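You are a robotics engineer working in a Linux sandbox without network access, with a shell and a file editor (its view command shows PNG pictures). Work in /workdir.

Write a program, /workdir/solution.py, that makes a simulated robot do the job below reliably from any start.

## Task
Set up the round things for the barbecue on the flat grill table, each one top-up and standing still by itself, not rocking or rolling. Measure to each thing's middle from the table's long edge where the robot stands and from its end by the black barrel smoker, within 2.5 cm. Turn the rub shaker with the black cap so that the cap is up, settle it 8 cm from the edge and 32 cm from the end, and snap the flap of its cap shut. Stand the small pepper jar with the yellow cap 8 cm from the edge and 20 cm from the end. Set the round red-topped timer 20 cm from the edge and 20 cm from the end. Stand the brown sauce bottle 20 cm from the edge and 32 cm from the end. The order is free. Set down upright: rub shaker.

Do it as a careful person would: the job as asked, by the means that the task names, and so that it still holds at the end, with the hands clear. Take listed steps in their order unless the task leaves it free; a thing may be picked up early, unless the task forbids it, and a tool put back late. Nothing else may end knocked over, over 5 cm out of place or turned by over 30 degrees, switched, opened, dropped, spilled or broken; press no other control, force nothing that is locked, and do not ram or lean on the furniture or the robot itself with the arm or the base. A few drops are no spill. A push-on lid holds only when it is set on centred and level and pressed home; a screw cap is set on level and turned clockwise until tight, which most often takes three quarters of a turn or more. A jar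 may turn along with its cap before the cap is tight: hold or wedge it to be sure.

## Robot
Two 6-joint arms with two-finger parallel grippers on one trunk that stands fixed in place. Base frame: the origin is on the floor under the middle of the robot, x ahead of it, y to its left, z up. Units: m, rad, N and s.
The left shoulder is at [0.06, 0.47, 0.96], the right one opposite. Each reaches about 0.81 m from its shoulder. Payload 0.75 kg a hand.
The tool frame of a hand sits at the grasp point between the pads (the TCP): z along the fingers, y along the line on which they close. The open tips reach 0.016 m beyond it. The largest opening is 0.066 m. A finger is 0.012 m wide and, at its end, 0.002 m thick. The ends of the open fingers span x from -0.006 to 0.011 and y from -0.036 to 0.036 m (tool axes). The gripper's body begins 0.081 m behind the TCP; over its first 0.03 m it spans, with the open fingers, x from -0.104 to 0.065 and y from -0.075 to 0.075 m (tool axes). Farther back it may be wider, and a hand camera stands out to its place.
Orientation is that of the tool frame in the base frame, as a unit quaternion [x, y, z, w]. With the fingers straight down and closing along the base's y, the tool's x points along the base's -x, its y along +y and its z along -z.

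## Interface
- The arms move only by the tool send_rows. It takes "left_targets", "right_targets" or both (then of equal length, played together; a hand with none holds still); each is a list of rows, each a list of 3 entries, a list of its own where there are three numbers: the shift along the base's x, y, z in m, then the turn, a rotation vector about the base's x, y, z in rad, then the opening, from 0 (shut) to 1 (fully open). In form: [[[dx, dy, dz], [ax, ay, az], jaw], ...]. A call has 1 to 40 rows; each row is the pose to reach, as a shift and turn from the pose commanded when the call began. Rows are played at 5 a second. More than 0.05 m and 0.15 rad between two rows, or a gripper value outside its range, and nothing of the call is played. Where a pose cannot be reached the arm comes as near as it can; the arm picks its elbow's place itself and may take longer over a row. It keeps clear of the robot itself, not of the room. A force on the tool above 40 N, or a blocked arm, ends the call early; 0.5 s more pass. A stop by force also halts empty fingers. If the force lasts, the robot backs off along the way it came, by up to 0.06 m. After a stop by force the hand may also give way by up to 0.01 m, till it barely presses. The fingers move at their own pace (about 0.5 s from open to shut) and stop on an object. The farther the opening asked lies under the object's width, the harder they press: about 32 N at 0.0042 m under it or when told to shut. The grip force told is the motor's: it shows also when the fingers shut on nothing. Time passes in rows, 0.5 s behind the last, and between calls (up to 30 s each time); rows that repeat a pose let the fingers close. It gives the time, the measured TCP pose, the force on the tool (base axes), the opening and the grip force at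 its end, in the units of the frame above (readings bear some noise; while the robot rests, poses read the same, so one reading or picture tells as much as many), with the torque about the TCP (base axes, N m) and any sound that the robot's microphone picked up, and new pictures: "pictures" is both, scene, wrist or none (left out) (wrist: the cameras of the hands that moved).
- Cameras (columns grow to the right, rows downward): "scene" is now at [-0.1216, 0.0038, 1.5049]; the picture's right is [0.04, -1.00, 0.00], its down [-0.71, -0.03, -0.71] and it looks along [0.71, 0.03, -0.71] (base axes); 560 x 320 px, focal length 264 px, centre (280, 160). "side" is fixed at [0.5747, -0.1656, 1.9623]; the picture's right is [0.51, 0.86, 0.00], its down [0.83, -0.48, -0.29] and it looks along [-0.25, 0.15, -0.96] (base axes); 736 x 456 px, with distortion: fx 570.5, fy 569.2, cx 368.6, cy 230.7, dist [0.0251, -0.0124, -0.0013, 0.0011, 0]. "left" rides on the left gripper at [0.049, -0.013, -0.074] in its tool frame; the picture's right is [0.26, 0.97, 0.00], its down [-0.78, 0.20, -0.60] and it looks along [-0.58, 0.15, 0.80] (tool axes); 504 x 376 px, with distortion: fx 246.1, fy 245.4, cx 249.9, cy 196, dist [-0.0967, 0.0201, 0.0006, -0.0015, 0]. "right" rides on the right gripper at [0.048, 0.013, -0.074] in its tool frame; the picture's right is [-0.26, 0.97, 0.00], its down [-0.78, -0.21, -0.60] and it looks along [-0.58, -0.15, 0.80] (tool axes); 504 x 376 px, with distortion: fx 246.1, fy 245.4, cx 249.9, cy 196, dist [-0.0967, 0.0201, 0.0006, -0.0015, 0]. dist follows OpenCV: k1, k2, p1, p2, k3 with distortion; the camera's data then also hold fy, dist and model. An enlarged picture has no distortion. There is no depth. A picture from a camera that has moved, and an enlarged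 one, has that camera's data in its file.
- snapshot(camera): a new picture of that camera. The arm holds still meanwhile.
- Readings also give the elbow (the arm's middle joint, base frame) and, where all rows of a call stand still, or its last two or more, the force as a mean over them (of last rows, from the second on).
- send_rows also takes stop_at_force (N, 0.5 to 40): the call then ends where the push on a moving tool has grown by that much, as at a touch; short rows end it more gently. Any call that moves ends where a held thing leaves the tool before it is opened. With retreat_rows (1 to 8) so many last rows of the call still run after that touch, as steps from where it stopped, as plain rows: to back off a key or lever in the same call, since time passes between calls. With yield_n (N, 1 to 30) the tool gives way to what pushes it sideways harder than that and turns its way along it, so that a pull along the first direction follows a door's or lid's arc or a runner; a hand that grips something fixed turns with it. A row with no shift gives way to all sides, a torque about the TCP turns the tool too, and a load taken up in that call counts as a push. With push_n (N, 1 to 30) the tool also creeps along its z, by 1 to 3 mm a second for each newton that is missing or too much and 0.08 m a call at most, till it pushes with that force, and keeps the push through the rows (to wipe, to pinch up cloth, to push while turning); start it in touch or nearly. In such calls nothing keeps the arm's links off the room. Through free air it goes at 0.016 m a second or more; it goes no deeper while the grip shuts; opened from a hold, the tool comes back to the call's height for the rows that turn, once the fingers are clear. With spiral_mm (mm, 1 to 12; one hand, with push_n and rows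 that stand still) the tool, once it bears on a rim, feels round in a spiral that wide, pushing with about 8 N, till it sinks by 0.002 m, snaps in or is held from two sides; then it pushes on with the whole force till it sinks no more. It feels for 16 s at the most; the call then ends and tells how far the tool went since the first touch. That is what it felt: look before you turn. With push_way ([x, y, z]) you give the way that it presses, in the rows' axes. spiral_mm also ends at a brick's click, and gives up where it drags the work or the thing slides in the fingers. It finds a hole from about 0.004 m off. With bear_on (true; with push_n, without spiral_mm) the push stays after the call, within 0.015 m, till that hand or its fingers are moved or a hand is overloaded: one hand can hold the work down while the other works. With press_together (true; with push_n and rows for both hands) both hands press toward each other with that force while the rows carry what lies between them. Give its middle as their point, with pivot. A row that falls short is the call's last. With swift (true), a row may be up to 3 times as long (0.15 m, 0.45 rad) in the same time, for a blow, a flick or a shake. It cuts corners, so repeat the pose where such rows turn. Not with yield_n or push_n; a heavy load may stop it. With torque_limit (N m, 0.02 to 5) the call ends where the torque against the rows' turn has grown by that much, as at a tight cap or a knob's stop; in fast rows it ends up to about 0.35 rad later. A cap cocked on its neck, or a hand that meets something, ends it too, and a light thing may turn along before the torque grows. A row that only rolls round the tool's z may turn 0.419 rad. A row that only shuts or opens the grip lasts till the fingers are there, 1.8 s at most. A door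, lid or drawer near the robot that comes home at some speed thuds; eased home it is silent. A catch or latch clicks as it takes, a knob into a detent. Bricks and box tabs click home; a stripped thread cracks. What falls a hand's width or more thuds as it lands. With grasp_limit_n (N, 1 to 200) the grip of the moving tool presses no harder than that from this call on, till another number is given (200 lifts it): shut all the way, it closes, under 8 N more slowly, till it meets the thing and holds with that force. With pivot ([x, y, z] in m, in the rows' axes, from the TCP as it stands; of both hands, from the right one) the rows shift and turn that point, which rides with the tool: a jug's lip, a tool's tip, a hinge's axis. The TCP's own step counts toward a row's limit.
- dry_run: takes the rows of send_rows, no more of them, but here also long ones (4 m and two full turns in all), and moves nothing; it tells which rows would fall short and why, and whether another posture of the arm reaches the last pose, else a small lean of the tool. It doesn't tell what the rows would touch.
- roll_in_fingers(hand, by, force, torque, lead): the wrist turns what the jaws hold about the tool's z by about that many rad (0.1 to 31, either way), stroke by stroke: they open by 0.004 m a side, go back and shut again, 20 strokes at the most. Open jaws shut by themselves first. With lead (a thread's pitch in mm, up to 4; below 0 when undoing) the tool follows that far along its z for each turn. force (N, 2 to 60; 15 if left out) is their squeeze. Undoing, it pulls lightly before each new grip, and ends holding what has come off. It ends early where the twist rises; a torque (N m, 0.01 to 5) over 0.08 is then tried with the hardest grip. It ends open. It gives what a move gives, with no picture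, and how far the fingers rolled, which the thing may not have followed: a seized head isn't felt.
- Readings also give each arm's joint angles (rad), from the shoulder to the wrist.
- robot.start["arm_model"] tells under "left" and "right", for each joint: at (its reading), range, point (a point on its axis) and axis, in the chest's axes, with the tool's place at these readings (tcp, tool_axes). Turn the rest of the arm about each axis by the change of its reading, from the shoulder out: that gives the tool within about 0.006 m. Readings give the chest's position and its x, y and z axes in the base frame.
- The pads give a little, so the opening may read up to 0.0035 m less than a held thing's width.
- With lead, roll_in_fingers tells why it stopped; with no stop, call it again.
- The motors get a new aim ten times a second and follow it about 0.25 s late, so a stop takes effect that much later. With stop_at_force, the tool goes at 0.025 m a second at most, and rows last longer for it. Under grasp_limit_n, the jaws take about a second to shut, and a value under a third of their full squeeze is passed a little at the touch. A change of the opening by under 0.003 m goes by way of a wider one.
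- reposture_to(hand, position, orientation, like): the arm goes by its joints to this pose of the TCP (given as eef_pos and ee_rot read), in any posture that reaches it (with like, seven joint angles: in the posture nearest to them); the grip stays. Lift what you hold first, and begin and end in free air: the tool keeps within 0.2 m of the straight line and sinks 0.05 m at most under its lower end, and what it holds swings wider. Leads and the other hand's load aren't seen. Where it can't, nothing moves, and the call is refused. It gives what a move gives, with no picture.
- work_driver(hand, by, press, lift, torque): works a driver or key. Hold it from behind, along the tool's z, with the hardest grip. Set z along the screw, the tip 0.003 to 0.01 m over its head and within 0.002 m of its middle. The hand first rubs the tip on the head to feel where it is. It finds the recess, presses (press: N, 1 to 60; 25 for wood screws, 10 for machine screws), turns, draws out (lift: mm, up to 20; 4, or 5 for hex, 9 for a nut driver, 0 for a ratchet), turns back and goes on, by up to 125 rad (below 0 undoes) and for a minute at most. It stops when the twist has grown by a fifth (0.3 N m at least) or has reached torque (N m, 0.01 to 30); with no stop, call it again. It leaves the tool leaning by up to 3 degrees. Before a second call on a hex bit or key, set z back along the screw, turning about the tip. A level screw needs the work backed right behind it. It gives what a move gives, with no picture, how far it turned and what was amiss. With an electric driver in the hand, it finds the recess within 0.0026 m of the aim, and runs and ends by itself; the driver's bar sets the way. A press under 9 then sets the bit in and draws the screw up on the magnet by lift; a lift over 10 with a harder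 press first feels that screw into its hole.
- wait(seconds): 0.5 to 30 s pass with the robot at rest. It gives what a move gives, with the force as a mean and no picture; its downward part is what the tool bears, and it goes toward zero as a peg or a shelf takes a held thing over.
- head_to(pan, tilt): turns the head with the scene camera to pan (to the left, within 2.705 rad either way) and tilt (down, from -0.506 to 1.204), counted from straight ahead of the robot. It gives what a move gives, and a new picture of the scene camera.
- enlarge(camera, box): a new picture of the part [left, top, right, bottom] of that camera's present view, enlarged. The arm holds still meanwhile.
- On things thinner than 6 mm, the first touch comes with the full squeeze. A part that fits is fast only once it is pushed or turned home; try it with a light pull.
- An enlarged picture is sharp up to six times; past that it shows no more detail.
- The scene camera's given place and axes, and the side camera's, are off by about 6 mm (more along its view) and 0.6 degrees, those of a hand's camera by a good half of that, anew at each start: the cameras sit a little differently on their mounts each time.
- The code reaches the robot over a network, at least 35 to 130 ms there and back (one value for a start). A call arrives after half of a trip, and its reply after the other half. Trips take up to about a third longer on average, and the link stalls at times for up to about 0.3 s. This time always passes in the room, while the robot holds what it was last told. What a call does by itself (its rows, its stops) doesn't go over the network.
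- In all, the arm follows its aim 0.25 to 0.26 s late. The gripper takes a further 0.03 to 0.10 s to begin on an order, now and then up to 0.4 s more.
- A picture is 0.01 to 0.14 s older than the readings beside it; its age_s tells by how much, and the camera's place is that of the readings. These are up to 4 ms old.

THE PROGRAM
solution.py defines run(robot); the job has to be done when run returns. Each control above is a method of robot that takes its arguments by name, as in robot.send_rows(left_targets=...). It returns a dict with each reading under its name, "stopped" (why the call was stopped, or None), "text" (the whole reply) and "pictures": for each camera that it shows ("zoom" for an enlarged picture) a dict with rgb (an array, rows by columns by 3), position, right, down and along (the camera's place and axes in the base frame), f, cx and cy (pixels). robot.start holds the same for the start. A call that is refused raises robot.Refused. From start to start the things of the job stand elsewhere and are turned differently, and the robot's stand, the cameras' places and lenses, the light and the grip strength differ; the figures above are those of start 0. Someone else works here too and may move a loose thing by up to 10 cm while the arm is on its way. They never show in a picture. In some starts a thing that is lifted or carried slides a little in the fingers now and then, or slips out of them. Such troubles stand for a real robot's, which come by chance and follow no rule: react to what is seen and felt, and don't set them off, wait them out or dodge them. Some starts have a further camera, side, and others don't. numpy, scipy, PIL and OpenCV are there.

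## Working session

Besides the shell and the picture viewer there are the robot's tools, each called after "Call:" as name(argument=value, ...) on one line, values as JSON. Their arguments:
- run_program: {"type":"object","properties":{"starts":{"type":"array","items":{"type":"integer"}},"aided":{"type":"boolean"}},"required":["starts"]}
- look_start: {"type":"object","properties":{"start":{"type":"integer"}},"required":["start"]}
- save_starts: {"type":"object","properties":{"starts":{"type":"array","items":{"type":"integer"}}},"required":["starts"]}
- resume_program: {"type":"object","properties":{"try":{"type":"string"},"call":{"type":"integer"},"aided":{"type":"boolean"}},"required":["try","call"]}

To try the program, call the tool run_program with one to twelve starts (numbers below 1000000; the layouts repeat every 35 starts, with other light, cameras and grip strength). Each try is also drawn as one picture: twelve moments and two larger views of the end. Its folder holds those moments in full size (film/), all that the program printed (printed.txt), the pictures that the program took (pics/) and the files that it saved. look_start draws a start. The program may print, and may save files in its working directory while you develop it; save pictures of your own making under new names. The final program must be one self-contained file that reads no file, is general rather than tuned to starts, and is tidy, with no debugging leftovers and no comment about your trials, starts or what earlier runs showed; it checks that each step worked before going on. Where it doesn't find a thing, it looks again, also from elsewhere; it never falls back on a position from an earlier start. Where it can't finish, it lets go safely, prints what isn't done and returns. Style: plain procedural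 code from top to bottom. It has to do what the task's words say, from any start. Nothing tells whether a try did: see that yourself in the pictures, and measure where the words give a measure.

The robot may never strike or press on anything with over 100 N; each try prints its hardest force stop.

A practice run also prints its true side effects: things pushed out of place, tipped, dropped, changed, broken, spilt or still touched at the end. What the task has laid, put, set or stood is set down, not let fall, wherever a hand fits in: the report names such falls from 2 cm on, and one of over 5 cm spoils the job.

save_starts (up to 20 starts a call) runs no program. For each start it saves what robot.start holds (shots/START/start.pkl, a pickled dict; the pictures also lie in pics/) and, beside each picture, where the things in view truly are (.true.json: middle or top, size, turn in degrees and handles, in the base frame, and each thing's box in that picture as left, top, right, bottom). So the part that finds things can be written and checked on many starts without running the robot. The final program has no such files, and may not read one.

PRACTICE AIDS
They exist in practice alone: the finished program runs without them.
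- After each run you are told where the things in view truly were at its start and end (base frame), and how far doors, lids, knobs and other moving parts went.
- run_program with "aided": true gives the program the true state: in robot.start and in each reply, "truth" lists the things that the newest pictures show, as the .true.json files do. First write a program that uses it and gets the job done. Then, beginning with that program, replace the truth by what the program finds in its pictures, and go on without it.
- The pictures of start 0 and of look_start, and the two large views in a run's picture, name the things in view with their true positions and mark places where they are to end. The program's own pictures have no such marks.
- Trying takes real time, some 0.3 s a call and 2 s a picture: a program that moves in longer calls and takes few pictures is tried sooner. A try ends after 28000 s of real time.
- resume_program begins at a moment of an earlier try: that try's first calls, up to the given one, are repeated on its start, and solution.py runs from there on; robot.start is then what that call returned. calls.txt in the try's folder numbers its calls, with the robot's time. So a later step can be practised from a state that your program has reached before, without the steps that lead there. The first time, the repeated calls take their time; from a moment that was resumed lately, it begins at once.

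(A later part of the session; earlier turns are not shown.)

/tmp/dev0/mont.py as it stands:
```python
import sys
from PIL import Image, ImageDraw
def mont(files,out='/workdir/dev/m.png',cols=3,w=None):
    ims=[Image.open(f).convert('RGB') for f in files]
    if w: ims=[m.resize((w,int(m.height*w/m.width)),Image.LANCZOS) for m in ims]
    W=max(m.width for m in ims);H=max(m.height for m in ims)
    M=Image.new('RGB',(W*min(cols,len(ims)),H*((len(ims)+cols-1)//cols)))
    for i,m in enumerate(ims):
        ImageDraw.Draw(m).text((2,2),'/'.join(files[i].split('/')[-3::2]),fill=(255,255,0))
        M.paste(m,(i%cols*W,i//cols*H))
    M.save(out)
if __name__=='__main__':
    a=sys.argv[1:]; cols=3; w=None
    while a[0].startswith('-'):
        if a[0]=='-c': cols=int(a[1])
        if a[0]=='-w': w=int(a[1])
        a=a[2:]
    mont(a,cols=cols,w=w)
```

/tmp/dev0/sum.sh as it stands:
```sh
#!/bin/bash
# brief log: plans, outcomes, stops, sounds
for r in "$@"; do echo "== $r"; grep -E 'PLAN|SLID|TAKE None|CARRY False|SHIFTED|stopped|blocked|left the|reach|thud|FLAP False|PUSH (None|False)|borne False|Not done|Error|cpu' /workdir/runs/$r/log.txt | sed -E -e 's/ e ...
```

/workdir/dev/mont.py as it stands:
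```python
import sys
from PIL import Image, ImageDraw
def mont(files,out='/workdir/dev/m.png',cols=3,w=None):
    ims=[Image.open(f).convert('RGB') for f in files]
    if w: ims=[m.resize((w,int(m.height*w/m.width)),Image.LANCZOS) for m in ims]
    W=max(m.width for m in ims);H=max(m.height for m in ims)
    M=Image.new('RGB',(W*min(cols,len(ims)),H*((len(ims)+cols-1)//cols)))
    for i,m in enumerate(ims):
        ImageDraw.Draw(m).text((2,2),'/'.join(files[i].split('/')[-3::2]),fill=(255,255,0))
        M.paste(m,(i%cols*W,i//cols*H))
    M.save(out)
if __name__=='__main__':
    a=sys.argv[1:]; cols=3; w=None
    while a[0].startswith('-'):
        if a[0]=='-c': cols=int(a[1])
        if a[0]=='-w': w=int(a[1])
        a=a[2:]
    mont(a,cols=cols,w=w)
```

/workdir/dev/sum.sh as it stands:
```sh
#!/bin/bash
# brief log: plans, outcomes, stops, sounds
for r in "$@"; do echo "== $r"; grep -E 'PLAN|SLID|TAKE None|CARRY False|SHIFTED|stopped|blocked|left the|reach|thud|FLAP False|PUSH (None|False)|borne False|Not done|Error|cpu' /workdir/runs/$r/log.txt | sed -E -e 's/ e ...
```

Call:
run_program(starts=[36,45,51,52,53,35,37,44,47,54], aided=true)

```text
start 36: the program ran to its end; ended at 470 s after 248 calls; force stops 0; side effects: none; picture: runs/022_start36/film.png
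truly, at the start (base frame, m): barbecue rub shaker middle [0.416, 0.194, 0.834], turned -89.0 degrees; grill table front top [0.38, 0.485, 0.8], turned -90.0 degrees; shaker flap middle [0.334, 0.193, 0.84], turned to 62.0 degrees (shut 0.0, open 130.0); spice jar middle [0.64, -0.08, 0.85], turned -90.0 degrees; kitchen timer middle [0.559, -0.043, 0.817], turned -37.0 degrees; barbecue sauce bottle middle [0.655, 0.099, 0.893], turned -120.0 degrees; black sifter cap middle [0.357, 0.196, 0.834], turned -89.0 degrees; dinner plate middle [0.41, 0.16, 0.812], turned -90.0 degrees; sauce flip lid middle [0.655, 0.099, 0.991], turned to -0.0 degrees (shut 0.0, open 150.0)
truly, at the end (base frame, m): barbecue rub shaker middle [0.331, -0.053, 0.865], turned 89.0 degrees; grill table front top [0.38, 0.485, 0.8], turned -90.0 degrees; shaker flap middle [0.335, -0.041, 0.936], turned to -0.0 degrees (shut 0.0, open 130.0); spice jar middle [0.335, -0.176, 0.85], turned -101.0 degrees; kitchen timer middle [0.456, -0.174, 0.817], turned -37.0 degrees; barbecue sauce bottle middle [0.459, -0.054, 0.893], turned -121.0 degrees; lid middle [0.335, -0.176, 0.894], turned -101.0 degrees
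truly, parts that move: shaker flap turns from 0 (shut) to 130 (open) degrees: 62 at the start, -0 to 62 on the way, -0 at the end; sauce flip lid turns from 0 (shut) to 150 (open) degrees: -0 at the start, -0 to -0 on the way, -0 at the end; dial turns from 0 (shut) to 355 (open) degrees: 0 at the start, 0 to 0 on the way, 0 at the end
All four things stand on their places, flap shut.

start 45: the program ran to its end; ended at 529 s after 262 calls; force stops 0; side effects: none; picture: runs/022_start45/film.png
truly, at the start (base frame, m): barbecue rub shaker middle [0.366, 0.144, 0.834], turned -89.0 degrees; grill table front top [0.33, 0.435, 0.8], turned -90.0 degrees; shaker flap middle [0.284, 0.143, 0.84], turned to 62.0 degrees (shut 0.0, open 130.0); spice jar middle [0.582, -0.121, 0.85], turned 93.0 degrees; kitchen timer middle [0.461, -0.083, 0.817], turned 145.0 degrees; barbecue sauce bottle middle [0.551, 0.068, 0.893], turned -168.0 degrees; dial middle [0.461, -0.083, 0.848], turned to 0.0 degrees (shut 0.0, open 355.0); sauce flip lid middle [0.551, 0.068, 0.991], turned to -0.0 degrees (shut 0.0, open 150.0); lid middle [0.582, -0.121, 0.894], turned 93.0 degrees
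truly, at the end (base frame, m): barbecue rub shaker middle [0.284, -0.115, 0.865], turned 79.0 degrees; grill table front top [0.33, 0.435, 0.8], turned -90.0 degrees; shaker flap middle [0.29, -0.104, 0.936], turned to -0.0 degrees (shut 0.0, open 130.0); spice jar middle [0.281, -0.233, 0.85], turned 93.0 degrees; kitchen timer middle [0.401, -0.234, 0.817], turned 148.0 degrees; barbecue sauce bottle middle [0.398, -0.122, 0.893], turned -178.0 degrees; lid middle [0.281, -0.233, 0.894], turned 93.0 degrees; sauce flip lid middle [0.398, -0.122, 0.991], turned to -0.0 degrees (shut 0.0, open 150.0); dial middle [0.401, -0.234, 0.848], turned to 0.0 degrees (shut 0.0, open 355.0); black sifter cap middle [0.284, -0.115, 0.925], turned 79.0 degrees
truly, parts that move: shaker flap turns from 0 (shut) to 130 (open) degrees: 62 at the start, 0 to 62 on the way, -0 at the end; dial turns from 0 (shut) to 355 (open) degrees: 0 at the start, 0 to 0 on the way, 0 at the end; sauce flip lid turns from 0 (shut) to 150 (open) degrees: -0 at the start, -0 to -0 on the way, -0 at the end
All four things stand on their places, flap shut.

start 51: the program ran to its end; ended at 348 s after 176 calls; force stops 0; side effects: none; picture: runs/022_start51/film.png
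truly, at the start (base frame, m): barbecue rub shaker middle [0.366, -0.056, 0.834], turned -89.0 degrees; grill table front top [0.33, 0.235, 0.8], turned -90.0 degrees; shaker flap middle [0.284, -0.057, 0.84], turned to 62.0 degrees (shut 0.0, open 130.0); spice jar middle [0.587, -0.284, 0.85], turned -119.0 degrees; kitchen timer middle [0.577, -0.175, 0.817], turned -73.0 degrees; barbecue sauce bottle middle [0.69, -0.16, 0.893], turned -122.0 degrees; lid middle [0.587, -0.284, 0.894], turned -119.0 degrees
truly, at the end (base frame, m): barbecue rub shaker middle [0.276, -0.308, 0.865], turned -92.0 degrees; grill table front top [0.33, 0.235, 0.8], turned -90.0 degrees; shaker flap middle [0.271, -0.319, 0.936], turned to -0.0 degrees (shut 0.0, open 130.0); spice jar middle [0.283, -0.428, 0.85], turned -50.0 degrees; kitchen timer middle [0.399, -0.431, 0.817], turned -74.0 degrees; barbecue sauce bottle middle [0.399, -0.306, 0.893], turned -82.0 degrees; sauce flip lid middle [0.398, -0.306, 0.991], turned to -0.0 degrees (shut 0.0, open 150.0); lid middle [0.283, -0.428, 0.894], turned -50.0 degrees; black sifter cap middle [0.276, -0.308, 0.925], turned -92.0 degrees; dial middle [0.399, -0.431, 0.848], turned to 0.0 degrees (shut 0.0, open 355.0); tongs middle [0.518, -0.486, 0.815], turned -90.0 degrees; bacon wrapper middle [0.596, 0.398, 0.818], its own corners [[0.437, 0.44, 0.823], [0.479, 0.268, 0.8], [0.775, 0.365, 0.822], [0.632, 0.496, 0.87]], 99% lying open
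truly, parts that move: shaker flap turns from 0 (shut) to 130 (open) degrees: 62 at the start, 0 to 62 on the way, -0 at the end; dial turns from 0 (shut) to 355 (open) degrees: 0 at the start, 0 to 0 on the way, 0 at the end; sauce flip lid turns from 0 (shut) to 150 (open) degrees: -0 at the start, -0 to -0 on the way, -0 at the end
All four things stand on their places, flap shut.

start 52: the program ran to its end; ended at 429 s after 216 calls; force stops 3, the hardest at 40 N; side effects: none; picture: runs/022_start52/film.png
truly, at the start (base frame, m): barbecue rub shaker middle [0.366, 0.144, 0.834], turned -89.0 degrees; grill table front top [0.33, 0.435, 0.8], turned -90.0 degrees; shaker flap middle [0.284, 0.143, 0.84], turned to 62.0 degrees (shut 0.0, open 130.0); spice jar middle [0.477, -0.086, 0.85], turned 122.0 degrees; kitchen timer middle [0.546, 0.012, 0.817], turned -163.0 degrees; barbecue sauce bottle middle [0.707, 0.07, 0.893], turned -88.0 degrees
truly, at the end (base frame, m): barbecue rub shaker middle [0.279, -0.111, 0.865], turned 76.0 degrees; grill table front top [0.33, 0.435, 0.8], turned -90.0 degrees; shaker flap middle [0.286, -0.101, 0.936], turned to -0.0 degrees (shut 0.0, open 130.0); spice jar middle [0.285, -0.227, 0.85], turned 125.0 degrees; kitchen timer middle [0.4, -0.229, 0.817], turned -143.0 degrees; barbecue sauce bottle middle [0.409, -0.111, 0.893], turned -88.0 degrees; lid middle [0.285, -0.227, 0.894], turned 125.0 degrees; dial middle [0.4, -0.229, 0.848], turned to 1.0 degrees (shut 0.0, open 355.0); sauce flip lid middle [0.409, -0.111, 0.991], turned to -0.0 degrees (shut 0.0, open 150.0); black sifter cap middle [0.279, -0.111, 0.925], turned 76.0 degrees
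truly, parts that move: shaker flap turns from 0 (shut) to 130 (open) degrees: 62 at the start, -0 to 62 on the way, -0 at the end; dial turns from 0 (shut) to 355 (open) degrees: 0 at the start, 0 to 1.4 on the way, 1 at the end; sauce flip lid turns from 0 (shut) to 150 (open) degrees: -0 at the start, -0 to -0 on the way, -0 at the end
All four things stand on their places, flap shut.

start 53: the program ran to its end; ended at 515 s after 272 calls; force stops 3, the hardest at 40 N; side effects: none; picture: runs/022_start53/film.png
truly, at the start (base frame, m): barbecue rub shaker middle [0.416, 0.194, 0.834], turned -89.0 degrees; grill table front top [0.38, 0.485, 0.8], turned -90.0 degrees; shaker flap middle [0.334, 0.193, 0.84], turned to 62.0 degrees (shut 0.0, open 130.0); spice jar middle [0.638, -0.058, 0.85], turned -108.0 degrees; kitchen timer middle [0.553, -0.039, 0.817], turned 21.0 degrees; barbecue sauce bottle middle [0.683, 0.101, 0.893], turned -174.0 degrees; black sifter cap middle [0.357, 0.196, 0.834], turned -89.0 degrees
truly, at the end (base frame, m): barbecue rub shaker middle [0.33, -0.048, 0.865], turned 37.0 degrees; grill table front top [0.38, 0.485, 0.8], turned -90.0 degrees; shaker flap middle [0.341, -0.044, 0.936], turned to -0.0 degrees (shut 0.0, open 130.0); spice jar middle [0.333, -0.172, 0.85], turned -73.0 degrees; kitchen timer middle [0.461, -0.174, 0.817], turned 8.0 degrees; barbecue sauce bottle middle [0.456, -0.043, 0.893], turned 142.0 degrees; lid middle [0.333, -0.172, 0.894], turned -73.0 degrees
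truly, parts that move: shaker flap turns from 0 (shut) to 130 (open) degrees: 62 at the start, -0 to 62 on the way, -0 at the end; dial turns from 0 (shut) to 355 (open) degrees: 0 at the start, 0 to 0 on the way, 0 at the end; sauce flip lid turns from 0 (shut) to 150 (open) degrees: -0 at the start, -0 to -0 on the way, -0 at the end
All four things stand on their places, flap shut.

start 35: the program ran to its end; ended at 408 s after 215 calls; force stops 1, the hardest at 40 N; side effects: none; picture: runs/022_start35/film.png
truly, at the start (base frame, m): barbecue rub shaker middle [0.416, 0.294, 0.834], turned -89.0 degrees; grill table front top [0.38, 0.585, 0.8], turned -90.0 degrees; shaker flap middle [0.334, 0.293, 0.84], turned to 62.0 degrees (shut 0.0, open 130.0); spice jar middle [0.632, 0.103, 0.85], turned -109.0 degrees; kitchen timer middle [0.541, 0.063, 0.817], turned -160.0 degrees; barbecue sauce bottle middle [0.722, 0.189, 0.893], turned -123.0 degrees; black sifter cap middle [0.357, 0.296, 0.834], turned -89.0 degrees; dinner plate middle [0.41, 0.26, 0.812], turned -90.0 degrees
truly, at the end (base frame, m): barbecue rub shaker middle [0.338, 0.041, 0.865], turned 28.0 degrees; grill table front top [0.38, 0.585, 0.8], turned -90.0 degrees; shaker flap middle [0.35, 0.043, 0.936], turned to -0.0 degrees (shut 0.0, open 130.0); spice jar middle [0.33, -0.077, 0.85], turned -108.0 degrees; kitchen timer middle [0.453, -0.079, 0.817], turned -171.0 degrees; barbecue sauce bottle middle [0.454, 0.043, 0.893], turned -173.0 degrees; dinner plate middle [0.41, 0.26, 0.812], turned -90.0 degrees
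truly, parts that move: shaker flap turns from 0 (shut) to 130 (open) degrees: 62 at the start, -0 to 62 on the way, -0 at the end; dial turns from 0 (shut) to 355 (open) degrees: 0 at the start, 0 to 0 on the way, 0 at the end; sauce flip lid turns from 0 (shut) to 150 (open) degrees: -0 at the start, -0 to -0 on the way, -0 at the end
All four things stand on their places, flap shut.

start 37: the program ran to its end; ended at 442 s after 224 calls; force stops 0; side effects: none; picture: runs/022_start37/film.png
truly, at the start (base frame, m): barbecue rub shaker middle [0.366, 0.144, 0.834], turned -89.0 degrees; grill table front top [0.33, 0.435, 0.8], turned -90.0 degrees; shaker flap middle [0.284, 0.143, 0.84], turned to 62.0 degrees (shut 0.0, open 130.0); spice jar middle [0.583, -0.108, 0.85], turned 6.0 degrees; kitchen timer middle [0.495, -0.093, 0.817], turned -131.0 degrees; barbecue sauce bottle middle [0.587, 0.068, 0.893], turned -151.0 degrees; dial middle [0.495, -0.093, 0.848], turned to 0.0 degrees (shut 0.0, open 355.0); lid middle [0.583, -0.108, 0.894], turned 6.0 degrees; sauce flip lid middle [0.587, 0.068, 0.991], turned to -0.0 degrees (shut 0.0, open 150.0); tongs middle [0.518, -0.286, 0.815], turned -90.0 degrees
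truly, at the end (base frame, m): barbecue rub shaker middle [0.273, -0.115, 0.865], turned 78.0 degrees; grill table front top [0.33, 0.435, 0.8], turned -90.0 degrees; shaker flap middle [0.279, -0.104, 0.936], turned to -0.0 degrees (shut 0.0, open 130.0); spice jar middle [0.28, -0.235, 0.85], turned -7.0 degrees; kitchen timer middle [0.394, -0.229, 0.817], turned -132.0 degrees; barbecue sauce bottle middle [0.399, -0.115, 0.893], turned -171.0 degrees; lid middle [0.28, -0.235, 0.894], turned -7.0 degrees; sauce flip lid middle [0.399, -0.114, 0.991], turned to -0.0 degrees (shut 0.0, open 150.0); dial middle [0.394, -0.229, 0.848], turned to 0.0 degrees (shut 0.0, open 355.0); black sifter cap middle [0.273, -0.115, 0.925], turned 78.0 degrees
truly, parts that move: shaker flap turns from 0 (shut) to 130 (open) degrees: 62 at the start, -0 to 62 on the way, -0 at the end; dial turns from 0 (shut) to 355 (open) degrees: 0 at the start, 0 to 0 on the way, 0 at the end; sauce flip lid turns from 0 (shut) to 150 (open) degrees: -0 at the start, -0 to -0 on the way, -0 at the end
All four things stand on their places, flap shut.

start 44: the program ran to its end; ended at 423 s after 216 calls; force stops 3, the hardest at 40 N; side effects: none; picture: runs/022_start44/film.png
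truly, at the start (base frame, m): barbecue rub shaker middle [0.366, 0.144, 0.834], turned -89.0 degrees; grill table front top [0.33, 0.435, 0.8], turned -90.0 degrees; shaker flap middle [0.284, 0.143, 0.84], turned to 62.0 degrees (shut 0.0, open 130.0); spice jar middle [0.59, -0.13, 0.85], turned -90.0 degrees; kitchen timer middle [0.571, -0.046, 0.817], turned -72.0 degrees; barbecue sauce bottle middle [0.668, 0.075, 0.893], turned -90.0 degrees
truly, at the end (base frame, m): barbecue rub shaker middle [0.277, -0.108, 0.865], turned 46.0 degrees; grill table front top [0.33, 0.435, 0.8], turned -90.0 degrees; shaker flap middle [0.288, -0.102, 0.936], turned to -0.0 degrees (shut 0.0, open 130.0); spice jar middle [0.275, -0.233, 0.85], turned -91.0 degrees; kitchen timer middle [0.395, -0.231, 0.817], turned -82.0 degrees; barbecue sauce bottle middle [0.399, -0.101, 0.893], turned -130.0 degrees; lid middle [0.275, -0.233, 0.894], turned -91.0 degrees; dial middle [0.395, -0.231, 0.848], turned to 0.0 degrees (shut 0.0, open 355.0); sauce flip lid middle [0.399, -0.101, 0.991], turned to -0.0 degrees (shut 0.0, open 150.0); black sifter cap middle [0.277, -0.108, 0.925], turned 46.0 degrees; tongs middle [0.518, -0.286, 0.815], turned -90.0 degrees
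truly, parts that move: shaker flap turns from 0 (shut) to 130 (open) degrees: 62 at the start, -0 to 62 on the way, -0 at the end; dial turns from 0 (shut) to 355 (open) degrees: 0 at the start, 0 to 0 on the way, 0 at the end; sauce flip lid turns from 0 (shut) to 150 (open) degrees: -0 at the start, -0 to -0 on the way, -0 at the end
All four things stand on their places, flap shut.

start 47: the program ran to its end; ended at 355 s after 177 calls; force stops 3, the hardest at 40 N; side effects: none; picture: runs/022_start47/film.png
truly, at the start (base frame, m): barbecue rub shaker middle [0.416, 0.294, 0.834], turned -89.0 degrees; grill table front top [0.38, 0.585, 0.8], turned -90.0 degrees; shaker flap middle [0.334, 0.293, 0.84], turned to 62.0 degrees (shut 0.0, open 130.0); spice jar middle [0.628, 0.123, 0.85], turned -157.0 degrees; kitchen timer middle [0.515, 0.054, 0.817], turned 179.0 degrees; barbecue sauce bottle middle [0.734, 0.22, 0.893], turned -27.0 degrees; black sifter cap middle [0.357, 0.296, 0.834], turned -89.0 degrees; dinner plate middle [0.41, 0.26, 0.812], turned -90.0 degrees
truly, at the end (base frame, m): barbecue rub shaker middle [0.334, 0.04, 0.865], turned 79.0 degrees; grill table front top [0.38, 0.585, 0.8], turned -90.0 degrees; shaker flap middle [0.34, 0.051, 0.936], turned to -0.0 degrees (shut 0.0, open 130.0); spice jar middle [0.335, -0.079, 0.85], turned -156.0 degrees; kitchen timer middle [0.454, -0.082, 0.817], turned 170.0 degrees; barbecue sauce bottle middle [0.46, 0.039, 0.893], turned -27.0 degrees; dinner plate middle [0.41, 0.26, 0.812], turned -90.0 degrees
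truly, parts that move: shaker flap turns from 0 (shut) to 130 (open) degrees: 62 at the start, 0 to 62 on the way, -0 at the end; dial turns from 0 (shut) to 355 (open) degrees: 0 at the start, 0 to 0 on the way, 0 at the end; sauce flip lid turns from 0 (shut) to 150 (open) degrees: -0 at the start, -0 to -0 on the way, -0 at the end
All four things stand on their places, flap shut.

start 54: the program ran to its end; ended at 1136 s after 517 calls; force stops 4, the hardest at 40 N; side effects: spice tipped; picture: runs/022_start54/film.png
truly, at the start (base frame, m): barbecue rub shaker middle [0.416, 0.294, 0.834], turned -89.0 degrees; grill table front top [0.38, 0.585, 0.8], turned -90.0 degrees; shaker flap middle [0.334, 0.293, 0.84], turned to 62.0 degrees (shut 0.0, open 130.0); spice jar middle [0.528, 0.067, 0.85], turned -3.0 degrees; kitchen timer middle [0.623, 0.121, 0.817], turned -21.0 degrees; barbecue sauce bottle middle [0.608, 0.216, 0.893], turned -148.0 degrees; sauce flip lid middle [0.608, 0.216, 0.991], turned to -0.0 degrees (shut 0.0, open 150.0); black sifter cap middle [0.357, 0.296, 0.834], turned -89.0 degrees; lid middle [0.528, 0.067, 0.894], turned -3.0 degrees; dinner plate middle [0.41, 0.26, 0.812], turned -90.0 degrees
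truly, at the end (base frame, m): barbecue rub shaker middle [0.617, 0.263, 0.865], turned 56.0 degrees; grill table front top [0.38, 0.585, 0.8], turned -90.0 degrees; shaker flap middle [0.622, 0.267, 0.947], turned to 61.6 degrees (shut 0.0, open 130.0); spice jar middle [0.491, 0.016, 0.822], turned -59.0 degrees; kitchen timer middle [0.463, -0.074, 0.817], turned -44.0 degrees; barbecue sauce bottle middle [0.608, 0.078, 0.893], turned 140.0 degrees; dinner plate middle [0.41, 0.26, 0.812], turned -90.0 degrees; black sifter cap middle [0.617, 0.263, 0.925], turned 56.0 degrees
truly, parts that move: shaker flap turns from 0 (shut) to 130 (open) degrees: 62 at the start, 61.6 to 62 on the way, 61.6 at the end; sauce flip lid turns from 0 (shut) to 150 (open) degrees: -0 at the start, -0 to -0 on the way, -0 at the end; dial turns from 0 (shut) to 355 (open) degrees: 0 at the start, 0 to 0 on the way, 0 at the end
Not done: the shaker is not on its place; the jar is not on its place; the bottle is not on its place; the shaker's flap is not shut.
```

```bash
cd /workdir; dev/sum.sh 022_start54; grep SURVEY runs/022_start54/log.txt | sed 's/np\.//g' | cut -c1-170
```

```text
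== 022_start54
PLAN bottle/l c0.4 sl0.65 az-40>-40 [0.6367 0.2646 0.8 ]
PLAN timer/l c6.5 sl0.80 az-80>-20 [ 0.432 -0.0687 0.8 ]
49 mv l [0.5726 0.2135 0.9829] F [-2.6, 0.3, -0.2] w 0.0659 STOP row 27 40 N 
53 mv l [0.5841 0.2077 0.9819] F [15.8, -4.5, 4.0] w 0.0659 STOP row 4 40 N 
54 mv l [0.6146 0.1718 0.9745] F [23.8, -7.6, 5.0] w 0.0659 STOP row 14 40 N 
55 mv l [0.6065 0.1871 0.9783] F [-7.5, 1.5, -0.4] w 0.0659 STOP row 14 40 N 
TAKE None
PLAN bottle/l c0.6 sl0.80 az-20>-50 [0.4203 0.0411 0.8 ]
PLAN timer/l c6.0 sl0.95 az-10>-30 [ 0.432 -0.0687 0.8 ]
PLAN bottle/l c2.9 sl0.10 az-133>-70 [0.5843 0.0987 0.8 ]
PLAN shaker/l c4.1 sl0.40 az-28>-90 [0.5817 0.2637 0.8 ]
PLAN shaker/l c0.5 sl0.55 az-80>-70 [0.6367 0.2646 0.8 ]
PLAN shaker/l c0.4 sl0.55 az-70>-70 [0.5817 0.2637 0.8 ]
TAKE None
PLAN shaker/l c0.5 sl0.55 az20>20 [0.5817 0.2637 0.8 ]
PLAN shaker/l c0.5 sl0.55 az-70>-70 [0.6367 0.2646 0.8 ]
PLAN shaker/l c0.5 sl0.55 az20>20 [0.5817 0.2637 0.8 ]
PLAN shaker/l c0.5 sl0.55 az-70>-70 [0.6367 0.2646 0.8 ]
TAKE None
PLAN shaker/l c0.5 sl0.55 az30>20 [0.6367 0.2646 0.8 ]
PLAN shaker/l c0.5 sl0.55 az20>20 [0.5817 0.2637 0.8 ]
PLAN shaker/l c0.5 sl0.55 az30>20 [0.6367 0.2646 0.8 ]
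PLAN shaker/l c0.5 sl0.55 az20>20 [0.5817 0.2637 0.8 ]
TAKE None
PLAN shaker/l c0.5 sl0.55 az-50>-60 [0.5817 0.2637 0.8 ]
TAKE None
PLAN shaker/l c0.5 sl0.70 az0>0 [0.5817 0.2637 0.8 ]
SLID
Not done: the shaker is not on its place; the jar is not on its place; the bottle is not on its place; the shaker's flap is not sh
cpu 375
9 SURVEY {'jar': ([346.4, 150.2], False_), 'timer': ([158.8, 194.5], True_), 'shaker': ([148.3, 248.1], False_), 'bottle': ([182.3, 156.5], True_)}
48 SURVEY {'jar': ([346.4, 152.2], False_), 'timer': ([158.8, 194.4], True_), 'shaker': ([148.2, 248.0], False_), 'bottle': ([368.5, 321.0], False_)}
66 SURVEY {'jar': ([346.3, 152.6], False_), 'timer': ([158.8, 194.4], True_), 'shaker': ([148.2, 248.0], False_), 'bottle': ([171.6, 211.6], True_)}
107 SURVEY {'timer': ([158.2, 194.0], True_), 'shaker': ([148.1, 248.1], False_), 'jar': ([642.4, 646.9], False_)}
142 SURVEY {'bottle': ([-178.0, 14.1], False_), 'jar': ([195.3, 118.0], False_), 'timer': ([8.4, 2.5], True_), 'shaker': ([148.2, 248.1], False_)}
172 SURVEY {'bottle': ([144.4, 32.1], True_), 'jar': ([195.2, 118.4], False_), 'timer': ([8.4, 2.5], True_), 'shaker': ([148.2, 248.1], False_)}
203 SURVEY {'bottle': ([144.1, 32.1], True_), 'jar': ([195.3, 118.0], False_), 'timer': ([8.4, 2.5], True_), 'shaker': ([251.1, 220.0], True_)}
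239 SURVEY {'bottle': ([144.1, 32.1], True_), 'jar': ([195.3, 118.0], False_), 'timer': ([8.4, 2.6], True_), 'shaker': ([325.2, 217.8], True_)}
245 SURVEY {'bottle': ([144.1, 32.1], True_), 'jar': ([201.7, 38.4], False_), 'timer': ([8.4, 2.5], True_), 'shaker': ([325.2, 217.8], True_)}
279 SURVEY {'bottle': ([144.3, 32.0], True_), 'jar': ([195.2, 118.2], False_), 'timer': ([8.4, 2.5], True_), 'shaker': ([273.8, 212.4], True_)}
312 SURVEY {'bottle': ([144.2, 32.2], True_), 'jar': ([195.3, 118.2], False_), 'timer': ([8.4, 2.5], True_), 'shaker': ([327.4, 214.2], True_)}
350 SURVEY {'bottle': ([144.3, 32.1], True_), 'jar': ([195.3, 118.1], False_), 'timer': ([8.4, 2.5], True_), 'shaker': ([273.2, 219.9], True_)}
356 SURVEY {'bottle': ([144.2, 32.3], True_), 'jar': ([195.4, 117.9], False_), 'timer': ([8.4, 2.5], True_), 'shaker': ([273.1, 219.9], True_)}
391 SURVEY {'bottle': ([144.1, 32.2], True_), 'jar': ([195.0, 118.5], False_), 'timer': ([8.4, 2.5], True_), 'shaker': ([322.2, 217.9], True_)}
426 SURVEY {'bottle': ([144.2, 32.1], True_), 'jar': ([195.3, 118.0], False_), 'timer': ([8.4, 2.5], True_), 'shaker': ([275.2, 213.8], True_)}
461 SURVEY {'bottle': ([144.2, 32.1], True_), 'jar': ([195.3, 118.0], False_), 'timer': ([8.4, 2.6], True_), 'shaker': ([325.7, 215.1], True_)}
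475 SURVEY {'bottle': ([144.3, 32.1], True_), 'jar': ([195.4, 118.1], False_), 'timer': ([8.4, 2.5], True_), 'shaker': ([325.8, 215.2], True_)}
481 SURVEY {'bottle': ([144.3, 32.1], True_), 'jar': ([195.3, 118.1], False_), 'timer': ([8.4, 2.5], True_), 'shaker': ([325.8, 215.2], True_)}
517 SURVEY {'bottle': ([144.3, 32.3], True_), 'jar': ([195.2, 118.1], False_), 'timer': ([8.4, 2.5], True_), 'shaker': ([271.6, 214.3], True_)}
```

View /workdir/runs/022_start54/film.png

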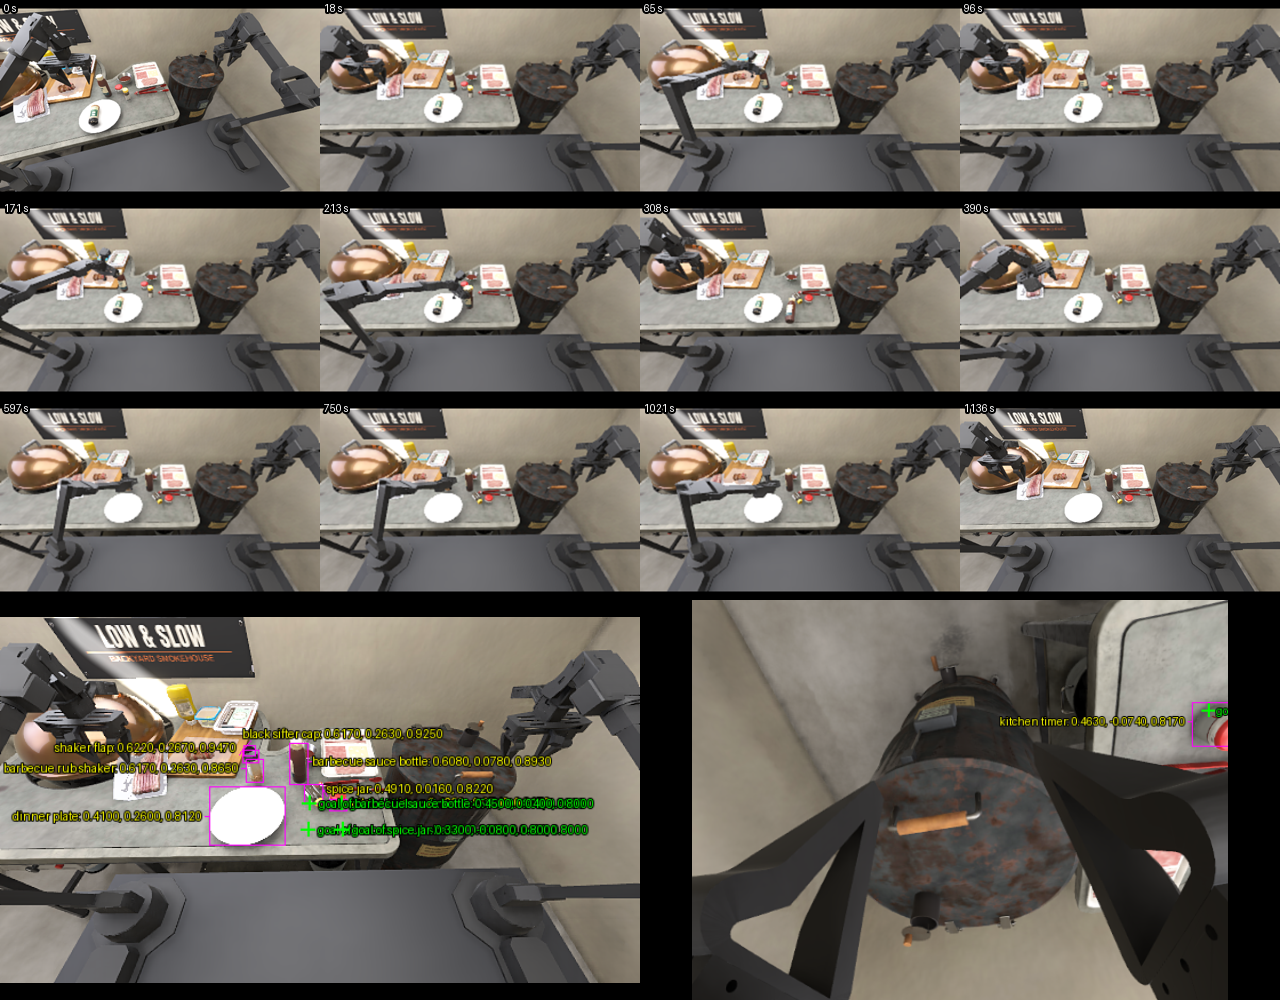

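```bash
cd /workdir; grep -E "find|TABLE" runs/022_start54/log.txt | head -24; ls runs/022_start54/dbg_* | head -14; python3 dev/mont.py -c 2 -w 700 $(ls runs/022_start54/dbg_* | head -4)
```

```text
TABLE {'corner': array([ 0.2352, -0.2719,  0.8   ]), 'inward': array([0.9999, 0.016 , 0.    ]), 'lengthwise': array([-0.016 ,  0.9999,  0.    ]), 'last': {}, 'failed': [], 'pushes': []}
4   find bottle 0.27 bottle~ 0.35 jar 0.50 jar~ 0.59 timer 0.63 shaker 0.33 shaker~ 0.62
5   find bottle 0.33 bottle~ 0.42
6   find bottle 0.00 bottle~ 0.00
9   find bottle 0.52 bottle~ 0.35
11   find bottle 0.00 bottle~ 0.00
15   find bottle 0.00 bottle~ 0.00
18   find bottle 0.00 bottle~ 0.00
40   find bottle 0.27 bottle~ 0.39 jar 0.44 jar~ 0.56 timer 0.64 shaker 0.28 shaker~ 0.61
41   find bottle 0.43 bottle~ 0.47
42   find bottle 0.00 bottle~ 0.16
45   find bottle 0.34 bottle~ 0.38
48   find bottle 0.45 bottle~ 0.45
48   find bottle 0.25 bottle~ 0.39
48   find bottle 0.43 bottle~ 0.47
58   find bottle 0.26 bottle~ 0.38 jar 0.44 jar~ 0.56 timer 0.64 shaker 0.28 shaker~ 0.61
59   find bottle 0.40 bottle~ 0.42
60   find bottle 0.00 bottle~ 0.19
63   find bottle 0.25 bottle~ 0.38
66   find bottle 0.45 bottle~ 0.45
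66   find bottle 0.24 bottle~ 0.38
66   find bottle 0.40 bottle~ 0.42
66   find bottle 0.00 bottle~ 0.19
66   find bottle 0.25 bottle~ 0.38
runs/022_start54/dbg_004_00.jpg
runs/022_start54/dbg_005_01.jpg
runs/022_start54/dbg_006_02.jpg
runs/022_start54/dbg_009_03.jpg
runs/022_start54/dbg_011_04.jpg
runs/022_start54/dbg_012_05.jpg
runs/022_start54/dbg_015_06.jpg
runs/022_start54/dbg_016_07.jpg
runs/022_start54/dbg_018_08.jpg
runs/022_start54/dbg_019_09.jpg
runs/022_start54/dbg_040_10.jpg
runs/022_start54/dbg_041_11.jpg
runs/022_start54/dbg_042_12.jpg
runs/022_start54/dbg_045_13.jpg
```

View /workdir/dev/m.png

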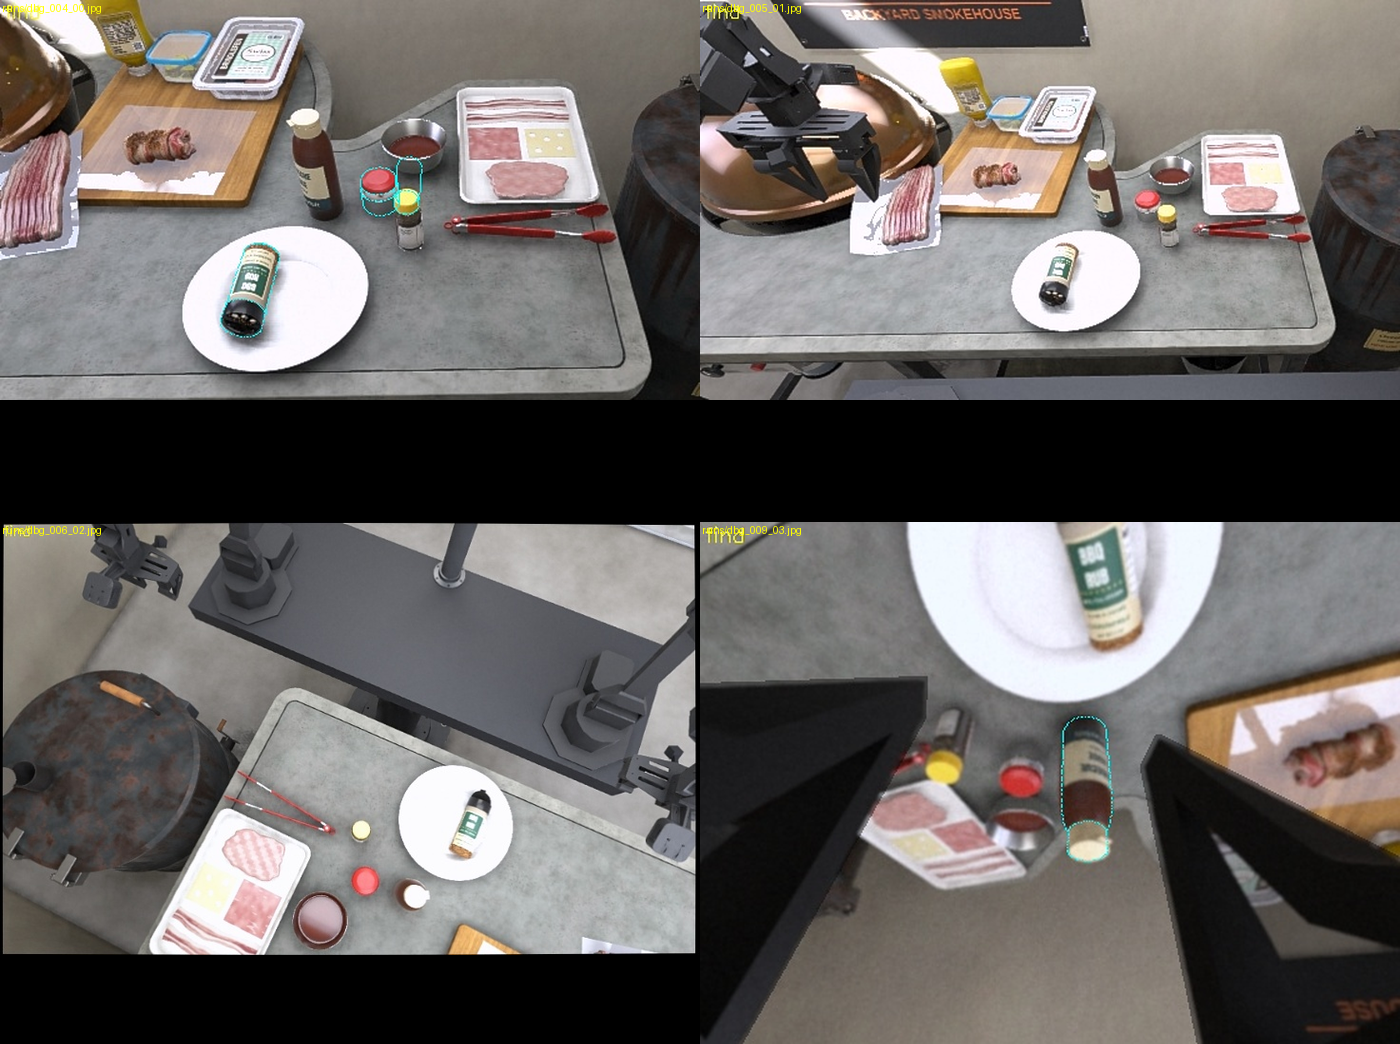

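Call:
save_starts(starts=[38,39,40,41,42,43,46,48,49,50,54,55,56,57,58,59,70,71,72,73])

```text
shots/38: start.pkl, pics/000_scene.true.json, pics/000_right.true.json, pics/000_left.true.json, pics/000_side.true.json
shots/39: start.pkl, pics/000_scene.true.json, pics/000_right.true.json, pics/000_left.true.json, pics/000_side.true.json
shots/40: start.pkl, pics/000_scene.true.json, pics/000_right.true.json, pics/000_left.true.json, pics/000_side.true.json
shots/41: start.pkl, pics/000_scene.true.json, pics/000_right.true.json, pics/000_left.true.json, pics/000_side.true.json
shots/42: start.pkl, pics/000_scene.true.json, pics/000_right.true.json, pics/000_left.true.json, pics/000_side.true.json
shots/43: start.pkl, pics/000_scene.true.json, pics/000_right.true.json, pics/000_left.true.json, pics/000_side.true.json
shots/46: start.pkl, pics/000_scene.true.json, pics/000_right.true.json, pics/000_left.true.json, pics/000_side.true.json
shots/48: start.pkl, pics/000_scene.true.json, pics/000_right.true.json, pics/000_left.true.json, pics/000_side.true.json
shots/49: start.pkl, pics/000_scene.true.json, pics/000_right.true.json, pics/000_left.true.json, pics/000_side.true.json
shots/50: start.pkl, pics/000_scene.true.json, pics/000_right.true.json, pics/000_left.true.json, pics/000_side.true.json
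shots/54: start.pkl, pics/000_scene.true.json, pics/000_right.true.json, pics/000_left.true.json, pics/000_side.true.json
shots/55: start.pkl, pics/000_scene.true.json, pics/000_right.true.json, pics/000_left.true.json, pics/000_side.true.json
shots/56: start.pkl, pics/000_scene.true.json, pics/000_right.true.json, pics/000_left.true.json, pics/000_side.true.json
shots/57: start.pkl, pics/000_scene.true.json, pics/000_right.true.json, pics/000_left.true.json, pics/000_side.true.json
shots/58: start.pkl, pics/000_scene.true.json, pics/000_right.true.json, pics/000_left.true.json, pics/000_side.true.json
shots/59: start.pkl, pics/000_scene.true.json, pics/000_right.true.json, pics/000_left.true.json, pics/000_side.true.json
shots/70: start.pkl, pics/000_scene.true.json, pics/000_right.true.json, pics/000_left.true.json, pics/000_side.true.json
shots/71: start.pkl, pics/000_scene.true.json, pics/000_right.true.json, pics/000_left.true.json, pics/000_side.true.json
shots/72: start.pkl, pics/000_scene.true.json, pics/000_right.true.json, pics/000_left.true.json, pics/000_side.true.json
shots/73: start.pkl, pics/000_scene.true.json, pics/000_right.true.json, pics/000_left.true.json, pics/000_side.true.json
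```

Call:
save_starts(starts=[74,75,76,77,78,79,80,81,82,83,84,85,86,87,88,89,90,91,92,93])

```text
shots/74: start.pkl, pics/000_scene.true.json, pics/000_right.true.json, pics/000_left.true.json, pics/000_side.true.json
shots/75: start.pkl, pics/000_scene.true.json, pics/000_right.true.json, pics/000_left.true.json, pics/000_side.true.json
shots/76: start.pkl, pics/000_scene.true.json, pics/000_right.true.json, pics/000_left.true.json, pics/000_side.true.json
shots/77: start.pkl, pics/000_scene.true.json, pics/000_right.true.json, pics/000_left.true.json, pics/000_side.true.json
shots/78: start.pkl, pics/000_scene.true.json, pics/000_right.true.json, pics/000_left.true.json, pics/000_side.true.json
shots/79: start.pkl, pics/000_scene.true.json, pics/000_right.true.json, pics/000_left.true.json, pics/000_side.true.json
shots/80: start.pkl, pics/000_scene.true.json, pics/000_right.true.json, pics/000_left.true.json, pics/000_side.true.json
shots/81: start.pkl, pics/000_scene.true.json, pics/000_right.true.json, pics/000_left.true.json, pics/000_side.true.json
shots/82: start.pkl, pics/000_scene.true.json, pics/000_right.true.json, pics/000_left.true.json, pics/000_side.true.json
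shots/83: start.pkl, pics/000_scene.true.json, pics/000_right.true.json, pics/000_left.true.json, pics/000_side.true.json
shots/84: start.pkl, pics/000_scene.true.json, pics/000_right.true.json, pics/000_left.true.json, pics/000_side.true.json
shots/85: start.pkl, pics/000_scene.true.json, pics/000_right.true.json, pics/000_left.true.json, pics/000_side.true.json
shots/86: start.pkl, pics/000_scene.true.json, pics/000_right.true.json, pics/000_left.true.json, pics/000_side.true.json
shots/87: start.pkl, pics/000_scene.true.json, pics/000_right.true.json, pics/000_left.true.json, pics/000_side.true.json
shots/88: start.pkl, pics/000_scene.true.json, pics/000_right.true.json, pics/000_left.true.json, pics/000_side.true.json
shots/89: start.pkl, pics/000_scene.true.json, pics/000_right.true.json, pics/000_left.true.json, pics/000_side.true.json
shots/90: start.pkl, pics/000_scene.true.json, pics/000_right.true.json, pics/000_left.true.json, pics/000_side.true.json
shots/91: start.pkl, pics/000_scene.true.json, pics/000_right.true.json, pics/000_left.true.json, pics/000_side.true.json
shots/92: start.pkl, pics/000_scene.true.json, pics/000_right.true.json, pics/000_left.true.json, pics/000_side.true.json
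shots/93: start.pkl, pics/000_scene.true.json, pics/000_right.true.json, pics/000_left.true.json, pics/000_side.true.json
```

Call:
save_starts(starts=[105,106,107,108,109,110,111,112,113,114,115,116,117,118,119,120,121,122,123,124])

```text
shots/105: start.pkl, pics/000_scene.true.json, pics/000_right.true.json, pics/000_left.true.json, pics/000_side.true.json
shots/106: start.pkl, pics/000_scene.true.json, pics/000_right.true.json, pics/000_left.true.json, pics/000_side.true.json
shots/107: start.pkl, pics/000_scene.true.json, pics/000_right.true.json, pics/000_left.true.json, pics/000_side.true.json
shots/108: start.pkl, pics/000_scene.true.json, pics/000_right.true.json, pics/000_left.true.json, pics/000_side.true.json
shots/109: start.pkl, pics/000_scene.true.json, pics/000_right.true.json, pics/000_left.true.json, pics/000_side.true.json
shots/110: start.pkl, pics/000_scene.true.json, pics/000_right.true.json, pics/000_left.true.json, pics/000_side.true.json
shots/111: start.pkl, pics/000_scene.true.json, pics/000_right.true.json, pics/000_left.true.json, pics/000_side.true.json
shots/112: start.pkl, pics/000_scene.true.json, pics/000_right.true.json, pics/000_left.true.json, pics/000_side.true.json
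shots/113: start.pkl, pics/000_scene.true.json, pics/000_right.true.json, pics/000_left.true.json, pics/000_side.true.json
shots/114: start.pkl, pics/000_scene.true.json, pics/000_right.true.json, pics/000_left.true.json, pics/000_side.true.json
shots/115: start.pkl, pics/000_scene.true.json, pics/000_right.true.json, pics/000_left.true.json, pics/000_side.true.json
shots/116: start.pkl, pics/000_scene.true.json, pics/000_right.true.json, pics/000_left.true.json, pics/000_side.true.json
shots/117: start.pkl, pics/000_scene.true.json, pics/000_right.true.json, pics/000_left.true.json, pics/000_side.true.json
shots/118: start.pkl, pics/000_scene.true.json, pics/000_right.true.json, pics/000_left.true.json, pics/000_side.true.json
shots/119: start.pkl, pics/000_scene.true.json, pics/000_right.true.json, pics/000_left.true.json, pics/000_side.true.json
shots/120: start.pkl, pics/000_scene.true.json, pics/000_right.true.json, pics/000_left.true.json, pics/000_side.true.json
shots/121: start.pkl, pics/000_scene.true.json, pics/000_right.true.json, pics/000_left.true.json, pics/000_side.true.json
shots/122: start.pkl, pics/000_scene.true.json, pics/000_right.true.json, pics/000_left.true.json, pics/000_side.true.json
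shots/123: start.pkl, pics/000_scene.true.json, pics/000_right.true.json, pics/000_left.true.json, pics/000_side.true.json
shots/124: start.pkl, pics/000_scene.true.json, pics/000_right.true.json, pics/000_left.true.json, pics/000_side.true.json
```

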